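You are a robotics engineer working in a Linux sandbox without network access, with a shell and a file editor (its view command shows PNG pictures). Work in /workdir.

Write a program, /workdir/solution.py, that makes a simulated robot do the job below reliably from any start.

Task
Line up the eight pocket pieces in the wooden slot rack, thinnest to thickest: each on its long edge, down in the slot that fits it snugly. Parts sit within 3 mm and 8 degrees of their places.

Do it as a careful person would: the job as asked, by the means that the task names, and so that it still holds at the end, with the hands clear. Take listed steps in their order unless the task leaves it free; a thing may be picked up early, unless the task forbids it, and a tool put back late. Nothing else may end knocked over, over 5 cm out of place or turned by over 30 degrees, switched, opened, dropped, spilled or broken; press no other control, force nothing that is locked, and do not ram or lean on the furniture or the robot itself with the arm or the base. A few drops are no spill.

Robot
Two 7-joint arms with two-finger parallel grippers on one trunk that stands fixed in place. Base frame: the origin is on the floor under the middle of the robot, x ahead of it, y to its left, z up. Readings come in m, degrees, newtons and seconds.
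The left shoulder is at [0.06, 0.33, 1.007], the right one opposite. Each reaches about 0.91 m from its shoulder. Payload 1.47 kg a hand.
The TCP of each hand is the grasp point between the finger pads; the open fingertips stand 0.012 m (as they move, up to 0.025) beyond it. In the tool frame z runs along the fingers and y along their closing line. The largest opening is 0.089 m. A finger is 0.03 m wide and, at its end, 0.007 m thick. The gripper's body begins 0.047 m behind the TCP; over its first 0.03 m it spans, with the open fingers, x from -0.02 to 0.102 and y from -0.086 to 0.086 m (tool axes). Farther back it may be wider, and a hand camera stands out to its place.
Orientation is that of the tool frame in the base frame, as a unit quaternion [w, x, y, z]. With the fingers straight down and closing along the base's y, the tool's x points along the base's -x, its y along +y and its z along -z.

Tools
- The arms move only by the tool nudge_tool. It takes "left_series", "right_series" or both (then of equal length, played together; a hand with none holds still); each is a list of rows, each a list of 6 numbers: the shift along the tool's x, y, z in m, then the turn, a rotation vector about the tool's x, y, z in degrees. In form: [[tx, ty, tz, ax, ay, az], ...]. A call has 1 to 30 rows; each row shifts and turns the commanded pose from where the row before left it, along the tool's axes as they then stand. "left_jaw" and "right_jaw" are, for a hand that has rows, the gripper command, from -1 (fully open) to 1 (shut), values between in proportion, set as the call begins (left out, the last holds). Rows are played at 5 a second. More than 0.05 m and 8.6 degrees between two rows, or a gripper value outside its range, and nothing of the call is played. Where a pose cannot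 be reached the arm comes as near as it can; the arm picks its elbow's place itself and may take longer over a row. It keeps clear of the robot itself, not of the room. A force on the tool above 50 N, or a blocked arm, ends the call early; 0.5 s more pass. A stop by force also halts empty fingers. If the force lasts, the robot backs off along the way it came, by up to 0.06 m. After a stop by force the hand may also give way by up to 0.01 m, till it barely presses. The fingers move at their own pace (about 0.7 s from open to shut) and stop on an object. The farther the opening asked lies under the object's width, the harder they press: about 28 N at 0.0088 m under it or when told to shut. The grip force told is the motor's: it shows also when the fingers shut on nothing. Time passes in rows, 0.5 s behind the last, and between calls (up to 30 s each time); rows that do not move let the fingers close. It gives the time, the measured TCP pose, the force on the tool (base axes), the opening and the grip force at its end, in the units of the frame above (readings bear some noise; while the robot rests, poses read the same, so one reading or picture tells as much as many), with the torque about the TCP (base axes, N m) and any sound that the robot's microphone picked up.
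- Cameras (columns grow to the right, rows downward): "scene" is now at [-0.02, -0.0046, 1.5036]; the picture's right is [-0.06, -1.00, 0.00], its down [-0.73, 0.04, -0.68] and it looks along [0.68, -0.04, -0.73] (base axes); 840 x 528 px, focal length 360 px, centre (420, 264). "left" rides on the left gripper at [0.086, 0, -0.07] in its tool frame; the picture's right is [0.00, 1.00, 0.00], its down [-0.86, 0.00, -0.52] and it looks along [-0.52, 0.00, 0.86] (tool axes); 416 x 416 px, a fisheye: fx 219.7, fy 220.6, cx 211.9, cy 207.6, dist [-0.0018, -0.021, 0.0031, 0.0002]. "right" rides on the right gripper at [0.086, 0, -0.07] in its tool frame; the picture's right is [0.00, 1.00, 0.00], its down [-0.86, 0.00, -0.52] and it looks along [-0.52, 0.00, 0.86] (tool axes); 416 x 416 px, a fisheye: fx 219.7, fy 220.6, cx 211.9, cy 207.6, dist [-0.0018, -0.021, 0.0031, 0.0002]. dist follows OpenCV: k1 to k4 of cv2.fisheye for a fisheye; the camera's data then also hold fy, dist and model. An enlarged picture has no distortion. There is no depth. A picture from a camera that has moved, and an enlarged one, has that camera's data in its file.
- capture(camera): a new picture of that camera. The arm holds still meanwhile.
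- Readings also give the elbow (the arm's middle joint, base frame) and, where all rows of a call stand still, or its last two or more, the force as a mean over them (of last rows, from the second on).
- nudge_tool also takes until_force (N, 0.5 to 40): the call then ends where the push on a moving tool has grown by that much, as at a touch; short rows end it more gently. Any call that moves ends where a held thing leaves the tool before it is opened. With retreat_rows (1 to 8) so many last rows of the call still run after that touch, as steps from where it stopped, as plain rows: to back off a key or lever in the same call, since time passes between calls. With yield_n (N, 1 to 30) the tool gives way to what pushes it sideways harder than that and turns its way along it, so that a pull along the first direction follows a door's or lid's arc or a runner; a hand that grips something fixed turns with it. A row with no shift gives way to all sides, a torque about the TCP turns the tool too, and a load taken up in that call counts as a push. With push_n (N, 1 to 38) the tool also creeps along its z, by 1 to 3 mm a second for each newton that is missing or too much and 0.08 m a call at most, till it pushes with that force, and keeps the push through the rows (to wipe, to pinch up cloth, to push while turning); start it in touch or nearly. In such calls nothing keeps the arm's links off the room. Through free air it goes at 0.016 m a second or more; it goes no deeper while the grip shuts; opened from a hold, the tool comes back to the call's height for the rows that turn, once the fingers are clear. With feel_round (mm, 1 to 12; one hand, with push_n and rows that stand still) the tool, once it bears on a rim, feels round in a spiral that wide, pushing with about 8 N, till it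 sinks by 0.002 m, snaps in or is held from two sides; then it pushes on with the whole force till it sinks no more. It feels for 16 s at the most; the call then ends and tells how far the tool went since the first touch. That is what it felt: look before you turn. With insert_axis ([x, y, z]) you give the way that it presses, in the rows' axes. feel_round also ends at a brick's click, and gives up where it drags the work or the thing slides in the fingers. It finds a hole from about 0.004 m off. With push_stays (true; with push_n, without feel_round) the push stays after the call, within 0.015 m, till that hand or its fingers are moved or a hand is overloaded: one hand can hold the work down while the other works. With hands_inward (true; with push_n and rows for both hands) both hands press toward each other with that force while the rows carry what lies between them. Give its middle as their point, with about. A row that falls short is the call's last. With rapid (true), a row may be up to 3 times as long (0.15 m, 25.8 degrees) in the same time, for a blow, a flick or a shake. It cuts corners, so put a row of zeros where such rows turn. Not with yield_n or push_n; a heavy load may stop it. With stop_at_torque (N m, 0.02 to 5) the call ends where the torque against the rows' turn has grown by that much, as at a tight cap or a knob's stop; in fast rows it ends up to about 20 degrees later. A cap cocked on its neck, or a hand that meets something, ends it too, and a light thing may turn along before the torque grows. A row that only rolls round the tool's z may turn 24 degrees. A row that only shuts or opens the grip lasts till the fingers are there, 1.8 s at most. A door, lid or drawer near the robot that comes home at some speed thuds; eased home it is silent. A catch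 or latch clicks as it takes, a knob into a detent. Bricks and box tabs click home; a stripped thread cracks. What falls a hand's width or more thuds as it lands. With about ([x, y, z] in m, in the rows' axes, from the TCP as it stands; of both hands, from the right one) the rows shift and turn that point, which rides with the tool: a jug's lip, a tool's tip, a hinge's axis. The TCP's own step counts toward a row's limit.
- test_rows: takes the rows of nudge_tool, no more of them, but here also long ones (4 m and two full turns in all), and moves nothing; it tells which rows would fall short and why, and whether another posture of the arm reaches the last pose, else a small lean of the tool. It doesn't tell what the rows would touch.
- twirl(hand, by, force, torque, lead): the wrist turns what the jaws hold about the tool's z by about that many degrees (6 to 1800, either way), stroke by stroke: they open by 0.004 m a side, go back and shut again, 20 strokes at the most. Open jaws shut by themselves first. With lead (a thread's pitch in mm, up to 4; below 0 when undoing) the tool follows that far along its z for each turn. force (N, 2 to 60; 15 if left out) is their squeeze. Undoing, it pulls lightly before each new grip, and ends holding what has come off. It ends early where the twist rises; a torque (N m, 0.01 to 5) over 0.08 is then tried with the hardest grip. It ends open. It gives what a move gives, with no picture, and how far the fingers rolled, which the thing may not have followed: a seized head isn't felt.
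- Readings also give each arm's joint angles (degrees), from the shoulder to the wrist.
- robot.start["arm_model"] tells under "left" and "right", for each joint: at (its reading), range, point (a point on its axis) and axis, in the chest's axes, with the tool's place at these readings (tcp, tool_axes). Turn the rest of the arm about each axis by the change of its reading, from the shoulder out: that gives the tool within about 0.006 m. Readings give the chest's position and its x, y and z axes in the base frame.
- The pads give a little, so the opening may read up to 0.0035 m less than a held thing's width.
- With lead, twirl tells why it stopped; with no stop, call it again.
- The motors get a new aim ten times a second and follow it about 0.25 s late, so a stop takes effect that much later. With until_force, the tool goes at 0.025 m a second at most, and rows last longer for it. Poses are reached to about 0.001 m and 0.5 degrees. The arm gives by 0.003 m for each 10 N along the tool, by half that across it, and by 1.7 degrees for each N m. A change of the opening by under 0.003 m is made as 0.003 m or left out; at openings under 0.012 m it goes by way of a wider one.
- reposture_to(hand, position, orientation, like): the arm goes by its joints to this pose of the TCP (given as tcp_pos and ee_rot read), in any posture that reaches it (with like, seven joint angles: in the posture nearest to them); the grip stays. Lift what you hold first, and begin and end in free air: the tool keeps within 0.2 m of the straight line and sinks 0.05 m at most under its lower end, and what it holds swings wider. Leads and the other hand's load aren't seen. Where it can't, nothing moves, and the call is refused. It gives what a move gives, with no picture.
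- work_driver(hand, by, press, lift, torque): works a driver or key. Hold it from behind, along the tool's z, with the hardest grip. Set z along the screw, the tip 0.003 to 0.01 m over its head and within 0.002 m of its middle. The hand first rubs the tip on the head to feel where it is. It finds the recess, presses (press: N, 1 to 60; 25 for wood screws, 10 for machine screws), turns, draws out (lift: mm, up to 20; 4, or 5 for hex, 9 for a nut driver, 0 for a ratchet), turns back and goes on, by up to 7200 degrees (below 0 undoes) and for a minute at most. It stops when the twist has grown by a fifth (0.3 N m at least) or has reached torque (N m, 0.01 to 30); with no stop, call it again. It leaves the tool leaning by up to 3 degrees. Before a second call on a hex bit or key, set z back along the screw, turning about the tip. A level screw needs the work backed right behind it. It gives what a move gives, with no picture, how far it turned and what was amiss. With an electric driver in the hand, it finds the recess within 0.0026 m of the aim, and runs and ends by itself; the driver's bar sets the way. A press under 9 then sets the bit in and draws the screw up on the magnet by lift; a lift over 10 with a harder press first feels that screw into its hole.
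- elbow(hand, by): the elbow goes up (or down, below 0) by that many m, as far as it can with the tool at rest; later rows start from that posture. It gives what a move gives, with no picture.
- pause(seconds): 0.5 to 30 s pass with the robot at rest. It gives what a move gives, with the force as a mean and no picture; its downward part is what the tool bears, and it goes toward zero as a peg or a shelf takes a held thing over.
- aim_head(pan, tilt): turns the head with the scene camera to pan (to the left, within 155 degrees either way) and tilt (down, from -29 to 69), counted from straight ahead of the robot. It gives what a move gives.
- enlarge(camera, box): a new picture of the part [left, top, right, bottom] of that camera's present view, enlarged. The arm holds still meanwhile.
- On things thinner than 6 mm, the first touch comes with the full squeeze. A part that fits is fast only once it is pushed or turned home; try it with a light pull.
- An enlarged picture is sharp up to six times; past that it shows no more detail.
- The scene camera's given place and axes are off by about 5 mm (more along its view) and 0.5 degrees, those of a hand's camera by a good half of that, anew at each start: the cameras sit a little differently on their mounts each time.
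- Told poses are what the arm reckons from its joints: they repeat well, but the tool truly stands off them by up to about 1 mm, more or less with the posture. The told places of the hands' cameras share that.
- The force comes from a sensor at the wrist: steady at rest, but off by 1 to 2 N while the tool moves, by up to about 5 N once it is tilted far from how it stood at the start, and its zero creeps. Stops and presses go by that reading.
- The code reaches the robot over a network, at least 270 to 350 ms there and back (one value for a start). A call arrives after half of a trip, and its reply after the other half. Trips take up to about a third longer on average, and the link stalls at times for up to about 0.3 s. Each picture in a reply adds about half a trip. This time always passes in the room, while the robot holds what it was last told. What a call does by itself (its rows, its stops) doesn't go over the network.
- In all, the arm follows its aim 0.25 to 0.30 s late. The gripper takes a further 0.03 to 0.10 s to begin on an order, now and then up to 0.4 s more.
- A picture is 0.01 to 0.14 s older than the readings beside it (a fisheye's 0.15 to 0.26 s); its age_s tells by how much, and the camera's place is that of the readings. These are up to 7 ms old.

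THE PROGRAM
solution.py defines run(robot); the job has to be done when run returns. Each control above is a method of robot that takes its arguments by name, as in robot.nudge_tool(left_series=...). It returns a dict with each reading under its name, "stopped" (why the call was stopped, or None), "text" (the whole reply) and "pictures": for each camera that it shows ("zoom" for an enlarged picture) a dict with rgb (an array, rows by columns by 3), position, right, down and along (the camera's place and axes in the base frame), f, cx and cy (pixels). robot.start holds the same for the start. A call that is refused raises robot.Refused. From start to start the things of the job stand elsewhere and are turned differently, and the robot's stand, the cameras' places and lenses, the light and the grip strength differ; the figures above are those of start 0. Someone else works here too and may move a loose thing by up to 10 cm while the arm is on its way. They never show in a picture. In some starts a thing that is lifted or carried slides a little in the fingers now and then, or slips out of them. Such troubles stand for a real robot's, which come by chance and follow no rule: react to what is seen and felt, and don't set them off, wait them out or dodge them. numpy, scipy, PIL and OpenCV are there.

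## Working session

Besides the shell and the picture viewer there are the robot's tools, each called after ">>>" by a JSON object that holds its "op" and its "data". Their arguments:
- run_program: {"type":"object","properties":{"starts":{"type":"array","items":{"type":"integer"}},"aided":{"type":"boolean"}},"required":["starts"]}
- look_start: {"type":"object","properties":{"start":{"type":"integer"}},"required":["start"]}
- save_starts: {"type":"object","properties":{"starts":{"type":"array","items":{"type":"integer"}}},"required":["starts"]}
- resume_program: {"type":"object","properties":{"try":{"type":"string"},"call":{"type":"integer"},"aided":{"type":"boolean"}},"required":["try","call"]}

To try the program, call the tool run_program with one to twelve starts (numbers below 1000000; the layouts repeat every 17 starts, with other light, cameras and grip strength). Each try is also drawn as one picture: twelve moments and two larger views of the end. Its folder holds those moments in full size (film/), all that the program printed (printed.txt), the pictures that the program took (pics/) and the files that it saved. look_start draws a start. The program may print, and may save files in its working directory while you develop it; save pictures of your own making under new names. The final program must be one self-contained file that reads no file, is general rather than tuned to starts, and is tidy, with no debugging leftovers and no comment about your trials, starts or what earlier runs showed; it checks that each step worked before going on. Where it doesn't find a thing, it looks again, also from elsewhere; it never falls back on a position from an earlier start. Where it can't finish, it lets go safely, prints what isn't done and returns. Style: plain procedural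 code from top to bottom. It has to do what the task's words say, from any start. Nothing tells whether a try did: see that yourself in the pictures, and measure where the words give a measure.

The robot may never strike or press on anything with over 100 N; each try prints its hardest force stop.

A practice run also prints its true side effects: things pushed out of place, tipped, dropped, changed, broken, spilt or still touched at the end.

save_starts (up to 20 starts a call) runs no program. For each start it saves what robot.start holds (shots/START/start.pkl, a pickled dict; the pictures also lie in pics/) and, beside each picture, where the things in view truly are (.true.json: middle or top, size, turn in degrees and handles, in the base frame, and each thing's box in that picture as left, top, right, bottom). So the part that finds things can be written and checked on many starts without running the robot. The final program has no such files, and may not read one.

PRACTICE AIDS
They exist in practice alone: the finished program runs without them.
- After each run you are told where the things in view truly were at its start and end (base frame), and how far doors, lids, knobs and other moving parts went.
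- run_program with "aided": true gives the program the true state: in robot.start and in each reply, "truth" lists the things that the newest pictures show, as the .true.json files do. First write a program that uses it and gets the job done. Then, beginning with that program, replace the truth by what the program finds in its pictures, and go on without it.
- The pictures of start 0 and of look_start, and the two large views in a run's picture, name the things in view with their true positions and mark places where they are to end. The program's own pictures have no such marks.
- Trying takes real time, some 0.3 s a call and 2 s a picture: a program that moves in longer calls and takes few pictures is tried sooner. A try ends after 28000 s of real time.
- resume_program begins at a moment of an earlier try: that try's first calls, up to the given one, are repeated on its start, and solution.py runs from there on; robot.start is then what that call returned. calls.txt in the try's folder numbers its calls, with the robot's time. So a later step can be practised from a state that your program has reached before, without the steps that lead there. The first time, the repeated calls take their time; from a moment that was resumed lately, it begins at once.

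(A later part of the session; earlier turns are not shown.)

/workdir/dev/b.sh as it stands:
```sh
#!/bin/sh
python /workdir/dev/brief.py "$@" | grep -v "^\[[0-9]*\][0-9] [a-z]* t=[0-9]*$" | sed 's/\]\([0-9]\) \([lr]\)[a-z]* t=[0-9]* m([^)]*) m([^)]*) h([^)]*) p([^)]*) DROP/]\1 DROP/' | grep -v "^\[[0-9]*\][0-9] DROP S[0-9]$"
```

>>> {"op": "run_program", "data": {"starts": [100,109,112,113,114,115,116,122,124,126]}}

```text
start 100: the program ran to its end; ended at 347 s after 171 calls; force stops 0; side effects: none; picture: runs/019_start100/film.png
truly, at the start (base frame, m): slot rack middle [0.739, 0.041, 0.775], turned -86.0 degrees; bottle opener middle [0.638, -0.327, 0.781], turned -81.0 degrees; key finder middle [0.744, 0.402, 0.783], turned -86.0 degrees; keyring light middle [0.726, -0.236, 0.781], turned 83.0 degrees; pocket loupe middle [0.671, 0.297, 0.783], turned -70.0 degrees; pocket compass middle [0.655, 0.386, 0.784], turned 104.0 degrees; pill case middle [0.728, -0.326, 0.782], turned -98.0 degrees; pocket tape measure middle [0.636, -0.237, 0.785], turned -86.0 degrees; pocket level middle [0.76, 0.313, 0.781], turned -84.0 degrees; line-up parts board middle [0.682, -0.281, 0.764], turned -89.0 degrees
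truly, at the end (base frame, m): slot rack middle [0.739, 0.041, 0.775], turned -86.0 degrees; bottle opener middle [0.737, 0.181, 0.791], turned -86.0 degrees; key finder middle [0.738, 0.149, 0.793], turned -86.0 degrees; keyring light middle [0.741, 0.113, 0.791], turned 94.0 degrees; pocket loupe middle [0.745, 0.077, 0.793], turned -86.0 degrees; pocket compass middle [0.748, 0.038, 0.794], turned 94.0 degrees; pill case middle [0.749, -0.003, 0.792], turned -86.0 degrees; pocket tape measure middle [0.752, -0.046, 0.795], turned -86.0 degrees; pocket level middle [0.757, -0.091, 0.791], turned -85.0 degrees
truly, parts that move: carabiner gate turns from 0 (shut) to 32 (open) degrees: -0 at the start, -0 to -0 on the way, -0 at the end; lifting lever turns from 0 (shut) to 38 (open) degrees: -0 at the start, -0 to -0 on the way, -0 at the end; gauge plunger slides from 0 (shut) to 30 (open) mm: -0 at the start, -0 to -0 on the way, -0 at the end; tare key slides from 0 (shut) to 2 (open) mm: -0 at the start, -0 to -0 on the way, -0 at the end; scale power key slides from 0 (shut) to 2 (open) mm: -0 at the start, -0 to -0 on the way, -0 at the end; orange pen thumb slider slides from 0 (shut) to 8 (open) mm: 0 at the start, 0 to 0 on the way, 0 at the end
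All eight pieces stand in their slots.

start 109: the program ran to its end; ended at 298 s after 156 calls; force stops 0; side effects: none; picture: runs/019_start109/film.png
truly, at the start (base frame, m): slot rack middle [0.584, -0.007, 0.778], turned 107.0 degrees; bottle opener middle [0.559, -0.411, 0.781], turned -87.0 degrees; key finder middle [0.668, 0.31, 0.783], turned -94.0 degrees; keyring light middle [0.657, -0.329, 0.781], turned 77.0 degrees; pocket loupe middle [0.581, 0.217, 0.783], turned -78.0 degrees; pocket compass middle [0.578, 0.307, 0.784], turned 96.0 degrees; pill case middle [0.649, -0.419, 0.782], turned -104.0 degrees; pocket tape measure middle [0.568, -0.321, 0.785], turned -92.0 degrees; pocket level middle [0.671, 0.22, 0.781], turned -92.0 degrees; line-up parts board middle [0.625, 0.264, 0.764], turned -88.0 degrees
truly, at the end (base frame, m): slot rack middle [0.584, -0.007, 0.778], turned 107.0 degrees; bottle opener middle [0.616, -0.144, 0.791], turned -74.0 degrees; key finder middle [0.607, -0.112, 0.794], turned -73.0 degrees; keyring light middle [0.596, -0.079, 0.793], turned 107.0 degrees; pocket loupe middle [0.586, -0.043, 0.795], turned -73.0 degrees; pocket compass middle [0.574, -0.005, 0.797], turned 107.0 degrees; pill case middle [0.563, 0.033, 0.796], turned -74.0 degrees; pocket tape measure middle [0.55, 0.075, 0.799], turned -73.0 degrees; pocket level middle [0.538, 0.118, 0.797], turned -73.0 degrees; line-up parts board middle [0.608, -0.37, 0.764], turned -95.0 degrees; capsule cap middle [0.77, -0.497, 0.802], turned -90.0 degrees
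truly, parts that move: lifting lever turns from 0 (shut) to 38 (open) degrees: -0 at the start, -0 to -0 on the way, -0 at the end; tare key slides from 0 (shut) to 2 (open) mm: -0 at the start, -0 to -0 on the way, -0 at the end; scale power key slides from 0 (shut) to 2 (open) mm: -0 at the start, -0 to -0 on the way, -0 at the end; carabiner gate turns from 0 (shut) to 32 (open) degrees: -0 at the start, -0 to -0 on the way, -0 at the end; gauge plunger slides from 0 (shut) to 30 (open) mm: -0 at the start, -0 to -0 on the way, -0 at the end
All eight pieces stand in their slots.

start 112: the program ran to its end; ended at 325 s after 161 calls; force stops 0; side effects: none; picture: runs/019_start112/film.png
truly, at the start (base frame, m): slot rack middle [0.567, -0.061, 0.775], turned -78.0 degrees; bottle opener middle [0.517, -0.423, 0.781], turned -71.0 degrees; key finder middle [0.618, 0.324, 0.783], turned -97.0 degrees; keyring light middle [0.589, -0.318, 0.781], turned 93.0 degrees; pocket loupe middle [0.526, 0.235, 0.783], turned -81.0 degrees; pocket compass middle [0.528, 0.325, 0.784], turned 93.0 degrees; pill case middle [0.606, -0.406, 0.782], turned -88.0 degrees; pocket tape measure middle [0.501, -0.334, 0.785], turned -76.0 degrees; pocket level middle [0.616, 0.234, 0.781], turned -95.0 degrees; line-up parts board middle [0.553, -0.37, 0.764], turned -79.0 degrees; line-up parts board middle [0.572, 0.279, 0.764], turned -91.0 degrees
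truly, at the end (base frame, m): slot rack middle [0.567, -0.061, 0.775], turned -78.0 degrees; bottle opener middle [0.547, 0.078, 0.791], turned -78.0 degrees; key finder middle [0.553, 0.045, 0.793], turned -78.0 degrees; keyring light middle [0.56, 0.011, 0.791], turned 102.0 degrees; pocket loupe middle [0.568, -0.024, 0.793], turned -78.0 degrees; pocket compass middle [0.575, -0.063, 0.794], turned 102.0 degrees; pill case middle [0.583, -0.104, 0.792], turned -78.0 degrees; pocket tape measure middle [0.593, -0.145, 0.795], turned -78.0 degrees; pocket level middle [0.602, -0.19, 0.791], turned -78.0 degrees; line-up parts board middle [0.553, -0.37, 0.764], turned -79.0 degrees; capsule cap middle [0.72, -0.497, 0.802], turned -90.0 degrees; pill capsule middle [0.72, -0.497, 0.782], turned -90.0 degrees; yellow fob light middle [0.717, -0.539, 0.768], turned -29.0 degrees; fob light button middle [0.726, -0.544, 0.773], slid to -0.0 (shut 0.0, open 0.002); digital caliper middle [0.732, 0.591, 0.763], turned -88.0 degrees; caliper slider middle [0.739, 0.665, 0.767], slid to -0.0 (shut 0.0, open 0.15)
truly, parts that move: caliper slider slides from 0 (shut) to 150 (open) mm: -0 at the start, -0 to -0 on the way, -0 at the end; fob light button slides from 0 (shut) to 2 (open) mm: -0 at the start, -0 to -0 on the way, -0 at the end; carabiner gate turns from 0 (shut) to 32 (open) degrees: -0 at the start, -0 to -0 on the way, -0 at the end; lifting lever turns from 0 (shut) to 38 (open) degrees: -0 at the start, -0 to -0 on the way, -0 at the end; tare key slides from 0 (shut) to 2 (open) mm: -0 at the start, -0 to -0 on the way, -0 at the end; scale power key slides from 0 (shut) to 2 (open) mm: -0 at the start, -0 to -0 on the way, -0 at the end
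All eight pieces stand in their slots.

start 113: the program ran to its end; ended at 290 s after 150 calls; force stops 0; side effects: none; picture: runs/019_start113/film.png
truly, at the start (base frame, m): slot rack middle [0.591, -0.063, 0.775], turned 94.0 degrees; bottle opener middle [0.561, -0.407, 0.781], turned -76.0 degrees; key finder middle [0.659, 0.329, 0.783], turned -92.0 degrees; keyring light middle [0.641, -0.308, 0.781], turned 88.0 degrees; pocket loupe middle [0.575, 0.234, 0.783], turned -76.0 degrees; pocket compass middle [0.569, 0.324, 0.784], turned 98.0 degrees; pill case middle [0.651, -0.398, 0.782], turned -93.0 degrees; pocket tape measure middle [0.552, -0.318, 0.785], turned -81.0 degrees; pocket level middle [0.665, 0.24, 0.781], turned -90.0 degrees; line-up parts board middle [0.617, 0.282, 0.764], turned -86.0 degrees; line-up parts board middle [0.601, -0.358, 0.764], turned -84.0 degrees
truly, at the end (base frame, m): slot rack middle [0.591, -0.063, 0.775], turned 94.0 degrees; bottle opener middle [0.593, -0.203, 0.791], turned -86.0 degrees; key finder middle [0.59, -0.17, 0.793], turned -86.0 degrees; keyring light middle [0.587, -0.135, 0.791], turned 94.0 degrees; pocket loupe middle [0.585, -0.099, 0.793], turned -87.0 degrees; pocket compass middle [0.582, -0.059, 0.794], turned 93.0 degrees; pill case middle [0.581, -0.018, 0.792], turned -87.0 degrees; pocket tape measure middle [0.578, 0.025, 0.795], turned -86.0 degrees; pocket level middle [0.574, 0.069, 0.791], turned -86.0 degrees; line-up parts board middle [0.601, -0.358, 0.764], turned -84.0 degrees; capsule cap middle [0.77, -0.497, 0.802], turned -90.0 degrees
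truly, parts that move: carabiner gate turns from 0 (shut) to 32 (open) degrees: -0 at the start, -0 to -0 on the way, -0 at the end; lifting lever turns from 0 (shut) to 38 (open) degrees: -0 at the start, -0 to -0 on the way, -0 at the end; scale power key slides from 0 (shut) to 2 (open) mm: -0 at the start, -0 to -0 on the way, -0 at the end; tare key slides from 0 (shut) to 2 (open) mm: -0 at the start, -0 to -0 on the way, -0 at the end
All eight pieces stand in their slots.

start 114: the program ran to its end; ended at 431 s after 204 calls; force stops 0; side effects: none; picture: runs/019_start114/film.png
truly, at the start (base frame, m): slot rack middle [0.609, 0.01, 0.775], turned -86.0 degrees; bottle opener middle [0.548, -0.333, 0.781], turned -82.0 degrees; key finder middle [0.643, 0.377, 0.783], turned -99.0 degrees; keyring light middle [0.637, -0.242, 0.781], turned 82.0 degrees; pocket loupe middle [0.549, 0.292, 0.783], turned -83.0 degrees; pocket compass middle [0.553, 0.382, 0.784], turned 91.0 degrees; pill case middle [0.638, -0.332, 0.782], turned -99.0 degrees; pocket tape measure middle [0.547, -0.243, 0.785], turned -87.0 degrees; pocket level middle [0.639, 0.288, 0.781], turned -97.0 degrees; line-up parts board middle [0.596, 0.335, 0.764], turned -93.0 degrees; line-up parts board middle [0.593, -0.287, 0.764], turned -90.0 degrees
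truly, at the end (base frame, m): slot rack middle [0.609, 0.01, 0.775], turned -86.0 degrees; bottle opener middle [0.608, 0.151, 0.791], turned -86.0 degrees; key finder middle [0.611, 0.118, 0.793], turned -86.0 degrees; keyring light middle [0.612, 0.083, 0.791], turned 94.0 degrees; pocket loupe middle [0.615, 0.045, 0.793], turned -86.0 degrees; pocket compass middle [0.617, 0.006, 0.794], turned 94.0 degrees; pill case middle [0.619, -0.034, 0.792], turned -86.0 degrees; pocket tape measure middle [0.624, -0.077, 0.795], turned 95.0 degrees; pocket level middle [0.626, -0.122, 0.791], turned -86.0 degrees; line-up parts board middle [0.596, 0.335, 0.764], turned -93.0 degrees; line-up parts board middle [0.593, -0.287, 0.764], turned -90.0 degrees
truly, parts that move: carabiner gate turns from 0 (shut) to 32 (open) degrees: -0 at the start, -0 to -0 on the way, -0 at the end; lifting lever turns from 0 (shut) to 38 (open) degrees: -0 at the start, -0 to -0 on the way, -0 at the end; gauge plunger slides from 0 (shut) to 30 (open) mm: -0 at the start, -0 to -0 on the way, -0 at the end; tare key slides from 0 (shut) to 2 (open) mm: -0 at the start, -0 to -0 on the way, -0 at the end; scale power key slides from 0 (shut) to 2 (open) mm: -0 at the start, -0 to -0 on the way, -0 at the end; fob light button slides from 0 (shut) to 2 (open) mm: -0 at the start, -0 to -0 on the way, -0 at the end; orange pen thumb slider slides from 0 (shut) to 8 (open) mm: 0 at the start, 0 to 0 on the way, 0 at the end
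All eight pieces stand in their slots.

start 115: the program ran to its end; ended at 344 s after 168 calls; force stops 0; side effects: none; picture: runs/019_start115/film.png
truly, at the start (base frame, m): slot rack middle [0.727, -0.048, 0.775], turned -100.0 degrees; bottle opener middle [0.657, -0.42, 0.781], turned -75.0 degrees; key finder middle [0.74, 0.306, 0.783], turned -100.0 degrees; keyring light middle [0.736, -0.32, 0.781], turned 89.0 degrees; pocket loupe middle [0.643, 0.223, 0.783], turned -84.0 degrees; pocket compass middle [0.65, 0.313, 0.784], turned 90.0 degrees; pill case middle [0.746, -0.409, 0.782], turned -92.0 degrees; pocket tape measure middle [0.646, -0.33, 0.785], turned -80.0 degrees; pocket level middle [0.733, 0.216, 0.781], turned -98.0 degrees; line-up parts board middle [0.696, -0.37, 0.764], turned -83.0 degrees
truly, at the end (base frame, m): slot rack middle [0.727, -0.048, 0.775], turned -100.0 degrees; bottle opener middle [0.76, 0.089, 0.791], turned -100.0 degrees; key finder middle [0.755, 0.056, 0.793], turned -100.0 degrees; keyring light middle [0.749, 0.022, 0.791], turned 80.0 degrees; pocket loupe middle [0.74, -0.014, 0.793], turned -100.0 degrees; pocket compass middle [0.735, -0.053, 0.794], turned 80.0 degrees; pill case middle [0.726, -0.093, 0.792], turned -100.0 degrees; pocket tape measure middle [0.72, -0.136, 0.795], turned -100.0 degrees; pocket level middle [0.711, -0.18, 0.791], turned -101.0 degrees
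truly, parts that move: carabiner gate turns from 0 (shut) to 32 (open) degrees: -0 at the start, -0 to -0 on the way, -0 at the end; lifting lever turns from 0 (shut) to 38 (open) degrees: -0 at the start, -0 to -0 on the way, -0 at the end; tare key slides from 0 (shut) to 2 (open) mm: -0 at the start, -0 to -0 on the way, -0 at the end; scale power key slides from 0 (shut) to 2 (open) mm: -0 at the start, -0 to -0 on the way, -0 at the end; orange pen thumb slider slides from 0 (shut) to 8 (open) mm: 0 at the start, 0 to 0 on the way, 0 at the end; fob light button slides from 0 (shut) to 2 (open) mm: -0 at the start, -0 to -0 on the way, -0 at the end
All eight pieces stand in their slots.

start 116: the program ran to its end; ended at 355 s after 175 calls; force stops 0; side effects: none; picture: runs/019_start116/film.png
truly, at the start (base frame, m): slot rack middle [0.623, 0.092, 0.775], turned -93.0 degrees; bottle opener middle [0.576, -0.29, 0.781], turned -80.0 degrees; key finder middle [0.655, 0.465, 0.783], turned -102.0 degrees; keyring light middle [0.662, -0.196, 0.781], turned 84.0 degrees; pocket loupe middle [0.556, 0.384, 0.783], turned -86.0 degrees; pocket compass middle [0.565, 0.474, 0.784], turned 88.0 degrees; pill case middle [0.666, -0.286, 0.782], turned -97.0 degrees; pocket tape measure middle [0.573, -0.2, 0.785], turned -85.0 degrees; pocket level middle [0.646, 0.375, 0.781], turned -100.0 degrees; line-up parts board middle [0.606, 0.424, 0.764], turned -96.0 degrees; line-up parts board middle [0.619, -0.243, 0.764], turned -88.0 degrees
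truly, at the end (base frame, m): slot rack middle [0.623, 0.092, 0.775], turned -93.0 degrees; bottle opener middle [0.637, 0.231, 0.791], turned -93.0 degrees; key finder middle [0.638, 0.198, 0.793], turned -93.0 degrees; keyring light middle [0.635, 0.163, 0.791], turned 88.0 degrees; pocket loupe middle [0.632, 0.126, 0.793], turned -93.0 degrees; pocket compass middle [0.63, 0.087, 0.794], turned 87.0 degrees; pill case middle [0.63, 0.046, 0.792], turned -93.0 degrees; pocket tape measure middle [0.627, 0.004, 0.795], turned -93.0 degrees; pocket level middle [0.624, -0.041, 0.791], turned -93.0 degrees; line-up parts board middle [0.606, 0.424, 0.764], turned -96.0 degrees
truly, parts that move: carabiner gate turns from 0 (shut) to 32 (open) degrees: -0 at the start, -0 to -0 on the way, -0 at the end; lifting lever turns from 0 (shut) to 38 (open) degrees: -0 at the start, -0 to -0 on the way, -0 at the end; tare key slides from 0 (shut) to 2 (open) mm: -0 at the start, -0 to -0 on the way, -0 at the end; scale power key slides from 0 (shut) to 2 (open) mm: -0 at the start, -0 to -0 on the way, -0 at the end; orange pen thumb slider slides from 0 (shut) to 8 (open) mm: 0 at the start, 0 to 0 on the way, 0 at the end
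All eight pieces stand in their slots.

start 122: the program ran to its end; ended at 385 s after 183 calls; force stops 0; side effects: none; picture: runs/019_start122/film.png
truly, at the start (base frame, m): slot rack middle [0.6, 0.103, 0.775], turned -93.0 degrees; bottle opener middle [0.506, -0.234, 0.781], turned -81.0 degrees; key finder middle [0.606, 0.492, 0.783], turned -97.0 degrees; keyring light middle [0.595, -0.142, 0.781], turned 83.0 degrees; pocket loupe middle [0.514, 0.404, 0.783], turned -81.0 degrees; pocket compass middle [0.516, 0.494, 0.784], turned 93.0 degrees; pill case middle [0.596, -0.232, 0.782], turned -98.0 degrees; pocket tape measure middle [0.505, -0.144, 0.785], turned -86.0 degrees; pocket level middle [0.604, 0.402, 0.781], turned -95.0 degrees; line-up parts board middle [0.56, 0.448, 0.764], turned -91.0 degrees; line-up parts board middle [0.551, -0.188, 0.764], turned -89.0 degrees; pocket scale middle [0.772, 0.498, 0.769], turned -93.0 degrees; check weight middle [0.795, 0.59, 0.772], turned -90.0 degrees
truly, at the end (base frame, m): slot rack middle [0.6, 0.103, 0.775], turned -93.0 degrees; bottle opener middle [0.615, 0.242, 0.791], turned -93.0 degrees; key finder middle [0.613, 0.21, 0.793], turned -93.0 degrees; keyring light middle [0.612, 0.175, 0.791], turned 86.0 degrees; pocket loupe middle [0.61, 0.138, 0.793], turned -93.0 degrees; pocket compass middle [0.607, 0.099, 0.794], turned 87.0 degrees; pill case middle [0.605, 0.058, 0.792], turned -94.0 degrees; pocket tape measure middle [0.602, 0.016, 0.795], turned -93.0 degrees; pocket level middle [0.6, -0.03, 0.791], turned -93.0 degrees; line-up parts board middle [0.56, 0.448, 0.764], turned -91.0 degrees; scale power key middle [0.73, 0.534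, 0.777], slid to -0.0 (shut 0.0, open 0.002); tare key middle [0.726, 0.466, 0.777], slid to -0.0 (shut 0.0, open 0.002)
truly, parts that move: scale power key slides from 0 (shut) to 2 (open) mm: -0 at the start, -0 to -0 on the way, -0 at the end; tare key slides from 0 (shut) to 2 (open) mm: -0 at the start, -0 to -0 on the way, -0 at the end; carabiner gate turns from 0 (shut) to 32 (open) degrees: -0 at the start, -0 to -0 on the way, -0 at the end; lifting lever turns from 0 (shut) to 38 (open) degrees: -0 at the start, -0 to -0 on the way, -0 at the end; gauge plunger slides from 0 (shut) to 30 (open) mm: -0 at the start, -0 to -0 on the way, -0 at the end; orange pen thumb slider slides from 0 (shut) to 8 (open) mm: 0 at the start, 0 to 0 on the way, 0 at the end
All eight pieces stand in their slots.

start 124: the program ran to its end; ended at 493 s after 232 calls; force stops 0; side effects: none; picture: runs/019_start124/film.png
truly, at the start (base frame, m): slot rack middle [0.697, 0.026, 0.778], turned -96.0 degrees; bottle opener middle [0.64, -0.289, 0.781], turned -82.0 degrees; key finder middle [0.762, 0.427, 0.783], turned -95.0 degrees; keyring light middle [0.729, -0.198, 0.781], turned 82.0 degrees; pocket loupe middle [0.673, 0.336, 0.783], turned -79.0 degrees; pocket compass middle [0.672, 0.426, 0.784], turned 95.0 degrees; pill case middle [0.73, -0.288, 0.782], turned -99.0 degrees; pocket tape measure middle [0.639, -0.199, 0.785], turned -87.0 degrees; pocket level middle [0.763, 0.337, 0.781], turned -93.0 degrees
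truly, at the end (base frame, m): slot rack middle [0.697, 0.026, 0.778], turned -96.0 degrees; bottle opener middle [0.719, 0.165, 0.791], turned -95.0 degrees; key finder middle [0.715, 0.131, 0.794], turned -96.0 degrees; keyring light middle [0.713, 0.097, 0.793], turned 84.0 degrees; pocket loupe middle [0.708, 0.06, 0.795], turned -96.0 degrees; pocket compass middle [0.704, 0.021, 0.797], turned 84.0 degrees; pill case middle [0.7, -0.019, 0.796], turned -96.0 degrees; pocket tape measure middle [0.696, -0.062, 0.799], turned -96.0 degrees; pocket level middle [0.693, -0.107, 0.797], turned -96.0 degrees
truly, parts that move: carabiner gate turns from 0 (shut) to 32 (open) degrees: -0 at the start, -0 to -0 on the way, -0 at the end; orange pen thumb slider slides from 0 (shut) to 8 (open) mm: 0 at the start, 0 to 0 on the way, 0 at the end; tare key slides from 0 (shut) to 2 (open) mm: -0 at the start, -0 to -0 on the way, -0 at the end; lifting lever turns from 0 (shut) to 38 (open) degrees: -0 at the start, -0 to -0 on the way, -0 at the end; gauge plunger slides from 0 (shut) to 30 (open) mm: -0 at the start, -0 to -0 on the way, -0 at the end; caliper slider slides from 0 (shut) to 150 (open) mm: -0 at the start, -0 to -0 on the way, -0 at the end; fob light button slides from 0 (shut) to 2 (open) mm: -0 at the start, -0 to -0 on the way, -0 at the end
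All eight pieces stand in their slots.

start 126: the program ran to its end; ended at 341 s after 173 calls; force stops 0; side effects: none; picture: runs/019_start126/film.png
truly, at the start (base frame, m): slot rack middle [0.584, -0.007, 0.778], turned 107.0 degrees; bottle opener middle [0.559, -0.411, 0.781], turned -87.0 degrees; key finder middle [0.668, 0.31, 0.783], turned -94.0 degrees; keyring light middle [0.657, -0.329, 0.781], turned 77.0 degrees; pocket loupe middle [0.581, 0.217, 0.783], turned -78.0 degrees; pocket compass middle [0.578, 0.307, 0.784], turned 96.0 degrees; pill case middle [0.649, -0.419, 0.782], turned -104.0 degrees; pocket tape measure middle [0.568, -0.321, 0.785], turned -92.0 degrees; pocket level middle [0.671, 0.22, 0.781], turned -92.0 degrees; line-up parts board middle [0.625, 0.264, 0.764], turned -88.0 degrees
truly, at the end (base frame, m): slot rack middle [0.584, -0.007, 0.778], turned 107.0 degrees; bottle opener middle [0.616, -0.144, 0.791], turned -73.0 degrees; key finder middle [0.607, -0.112, 0.794], turned -73.0 degrees; keyring light middle [0.597, -0.078, 0.793], turned 107.0 degrees; pocket loupe middle [0.586, -0.044, 0.795], turned -73.0 degrees; pocket compass middle [0.574, -0.006, 0.797], turned 107.0 degrees; pill case middle [0.562, 0.033, 0.796], turned -73.0 degrees; pocket tape measure middle [0.55, 0.075, 0.799], turned -73.0 degrees; pocket level middle [0.537, 0.118, 0.797], turned -73.0 degrees; line-up parts board middle [0.608, -0.37, 0.764], turned -95.0 degrees; capsule cap middle [0.77, -0.497, 0.802], turned -90.0 degrees
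truly, parts that move: carabiner gate turns from 0 (shut) to 32 (open) degrees: -0 at the start, -0 to -0 on the way, -0 at the end; lifting lever turns from 0 (shut) to 38 (open) degrees: -0 at the start, -0 to -0 on the way, -0 at the end; tare key slides from 0 (shut) to 2 (open) mm: -0 at the start, -0 to -0 on the way, -0 at the end
All eight pieces stand in their slots.
```

```bash
cd /workdir; for s in 100 109 112 113 114 115 116 122 124 126; do dev/b.sh 019_start$s | cut -c1-260; done; echo; cat runs/019_start*/notes.txt | grep "seated?" | awk '{k=$3; s=$4+$5; if(!(k in m)||s<m[k])m[k]=s; if(!(k in c)||$5<c[k])c[k]=$5; if(!(k in h)||$6>h[k])h[k]=$6; n[k]++} END{for(k in m)print k,n[k],"min sum",m[k],"min contrast",c[k],"max higher",h[k]}' | sort
```

```text
== 019_start100
S1 shift [-6.5 11.34 -0. ]
[84]0 right t=167 m(0.91,0.72 637,-328,781 u9) m(0.96,0.77 637,-328,781 u9) h(1.72 l0 w8 9) p(T -0.3 8.0) spot 0.2 [ 630. -130. 760.] 0.0 NA right [-3.4 0.4 -2.6] S4
[151]6 right t=310 m(1.00,0.51 636,-238,785 u4) m(1.00,0.76 636,-238,785 u4) h(-0.02 l20 w20 4) p(T -0.4 20.1) d[ 0.61 0.31 -0.05] NA right [-1. 3. 3.9] S8
== 019_start109
S1 shift [-2.59 -0.31 0. ]
[133]0 right t=260 m(0.85,0.74 559,-411,781 u3) m(0.94,0.78 560,-411,781 u3) h(-0.40 l0 w8 3) p(T 0.4 8.1) d[ 0.17 -0.22 0.46] S8
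== 019_start112
S1 shift [ 4.45 -5.61 -0. ]
[82]0 right t=167 NA left [ 1.4 2. -3.5] m(0.86,0.74 517,-424,781 u18) m(0.97,0.78 518,-425,781 u19) h(-0.33 l0 w8 19) p(T -0.7 8.0) d[ 0.58 1.23 -0.46] S4
[141]6 right t=290 m(1.00,0.55 501,-336,785 u14) m(0.99,0.74 502,-335,785 u14) h(-0.27 l0 w20 14) p(T -0.7 20.1) d[ 0.66 0.51 -0.48] S8
== 019_start113
S1 shift [-5.75 3.06 -0. ]
[129]0 right t=255 m(0.94,0.74 562,-407,781 u15) m(0.90,0.75 562,-407,781 u14) h(-0.34 l0 w8 14) p(T -0.6 8.0) d[ 0.34 -0.45 -0.83] S8
== 019_start114
S1 NA right [-1.48 0.34 -4.6 ] shift [-0.6 -1.7 -0. ]
[116]5 right t=228 m(0.91,0.61 638,-332,782 u172) m(0.92,0.42 638,-332,782 u171) h(-0.29 l0 w18 -9) p(T 2.6 0.0) S6
[145]6 right t=288 m(1.00,0.48 547,-243,785 u3) m(0.95,0.43 547,-243,785 u3) h(-0.23 l0 w20 3) p(T -0.4 20.0) NA right [-11.65 -40.56 0.58]LEFT S7
[160]6 right t=311 m(0.75,0.80 563,-174,777 u97) m(1.00,0.99 565,-174,777 u97) h(0.61 l30 w20 97) p(F 2.8 35.6) S7
[172]6 right t=348 m(0.73,0.80 563,-175,777 u97) m(1.00,0.99 565,-174,777 u97) h(2.31 l30 w20 97) p(F 2.7 36.0) S7
[184]6 right t=382 m(0.74,0.81 563,-174,777 u97) m(0.99,0.99 565,-174,777 u97) h(4.01 l30 w20 97) p(T 2.1 20.0) d[0.81 0.45 1.6 ] S8
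== 019_start115
S1 shift [ 0.33 3.22 -0. ]
[49]3 left t=108 m(0.91,0.17 643,223,783 u6) m(0.96,0.39 643,223,783 u6) h(0.11 l30 w14 6) p(T 0.6 14.0) d[ 1.1 0.32 13.2 ] d[-0.11 -0.81 7.9 ] F[-2.96 0.3 7.6 ]
[116]5 right t=240 m(0.93,0.71 747,-409,782 u-2) m(1.00,0.93 746,-409,782 u-3) h(-0.30 l10 w18 -3) p(T -0.1 0.0) S6
[145]6 right t=306 m(1.00,0.51 647,-330,785 u9) m(0.99,0.76 647,-330,785 u9) h(-0.18 l10 w20 9) p(T -0.6 20.0) d[ 0.64 0.08 -0.62] S8
== 019_start116
S1 shift [-1.74 1.68 -0. ]
[84]0 right t=163 m(0.92,0.72 576,-290,781 u10) m(1.00,0.85 576,-290,781 u10) h(0.16 l40 w8 10) p(T 0.2 8.1) NA right [ -11.37 -285.21 0.79]LEFT S4
[146]0 right t=296 m(0.88,0.83 581,-92,764 f175) m(0.53,0.73 582,-92,764 f176) h(0.34 l0 w58 86) p(T -2.9 57.9) pass 0.0579 0.0081 [0. d[ 0.44 -0.07 1.29] S8
== 019_start122
S1 shift [-3.16 11.71 -0. ]
[36]4 left t=81 m(0.96,0.54 517,494,784 u3) m(0.97,0.42 517,495,784 u2) h(-0.49 l0 w16 2) p(T -0.2 16.0) NA left [-0.33 0.31 -0.44]LEFT S1
[98]0 right t=198 m(0.93,0.75 508,-234,781 u8) m(0.99,0.89 507,-234,781 u9) h(0.21 l40 w8 9) p(T -0.5 8.0) NA right [ -52.59 -374.7 -0.01]LEFT S4
[145]5 right t=305 m(0.86,0.60 598,-233,782 u171) m(0.94,0.71 598,-233,782 u171) h(-0.09 l10 w18 -9) p(T -0.2 18.0) d[ 0.35 0.15 12.15] d[ 0.53 0.56 12.25] F[ 0.92 -1.02 0.05]T/O d[ 0.71 -0.93 0.15]
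[163]6 right t=352 m(1.00,0.60 506,-144,785 u4) m(0.99,0.65 507,-144,785 u4) h(-0.13 l0 w20 4) p(T 0.1 20.0) d[0.82 0.07 0.17] NA right [-2.2 -0.7 -3.8] S8
== 019_start124
S1 shift [7.32 6.91 0. ]
[64]1 left t=135 m(1.00,0.83 762,427,783 u175) m(1.00,0.86 761,427,783 u174) h(-0.30 l10 w10 -6) p(T -0.8 9.9) NA left [12.74 49.76 -0.19]LEFT S3
[94]0 right t=202 m(0.91,0.71 640,-290,781 u8) m(0.95,0.72 639,-290,781 u8) h(1.75 l0 w8 8) p(T 0.4 8.0) spot 2.8 [ 650. -260. 768.] 0.0 S4
[113]0 right t=236 m(0.88,0.75 651,-260,781 u0) m(0.96,0.76 651,-261,781 u-0) h(1.74 l0 w8 -0) p(T -0.2 8.0) spot 2.8 [ 650. -260. 768.] 0.0 S4
[130]0 right t=278 m(0.89,0.74 650,-260,781 u-0) m(0.96,0.77 650,-260,781 u-1) h(1.74 l0 w8 -1) p(T -0.1 8.0) spot 2.8 [ 650. -260. 768.] 0.0 S4
[192]0 right t=414 m(0.89,0.75 650,-260,781 u-0) m(0.96,0.78 650,-260,781 u-0) h(1.74 l0 w8 -0) p(T -0.3 8.0) spot 1.0 [ 650. -210. 768.] -29.9 S7
[209]0 left t=444 m(0.85,0.75 651,-210,781 u150) m(0.96,0.89 651,-210,781 u150) h(0.76 l40 w8 -30) p(T 1.6 8.0) d[ 0.43 -0.1 1.08] S8
== 019_start126
S1 shift [8.01 1.87 0. ]
[69]7 left t=140 m(0.89,0.66 671,220,782 u-2) m(0.95,0.47 671,220,782 u-3) h(-0.20 l0 w22 -3) p(T 0.3 0.0) S3
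[83]7 left t=165 m(0.91,0.81 678,285,782 u140) m(0.96,0.96 678,286,782 u140) h(1.61 l0 w22 -40) p(T -0.2 21.9) d[ 0.73 -0.98 14.29] d[ 0.57 -0.83 14.29] F[0.11 1.39 2.67]
[153]0 right t=308 m(0.81,0.76 559,-412,781 u3) m(0.92,0.78 559,-411,781 u3) h(-0.40 l0 w8 3) p(T -0.7 8.0) d[ 0.12 -0.01 -0.59] S8

0 26 min sum 1.3 min contrast 0.42 max higher 2.1
1 34 min sum 1.31 min contrast 0.54 max higher 3.0
2 26 min sum 1.41 min contrast 0.47 max higher 1.5
3 35 min sum 0.94 min contrast 0.09 max higher 3.5
4 35 min sum 1 min contrast 0.23 max higher 2.9
5 24 min sum 1.32 min contrast 0.38 max higher 1.7
6 21 min sum 1.14 min contrast 0.32 max higher 2.2
7 35 min sum 1.14 min contrast 0.29 max higher 3.0
```

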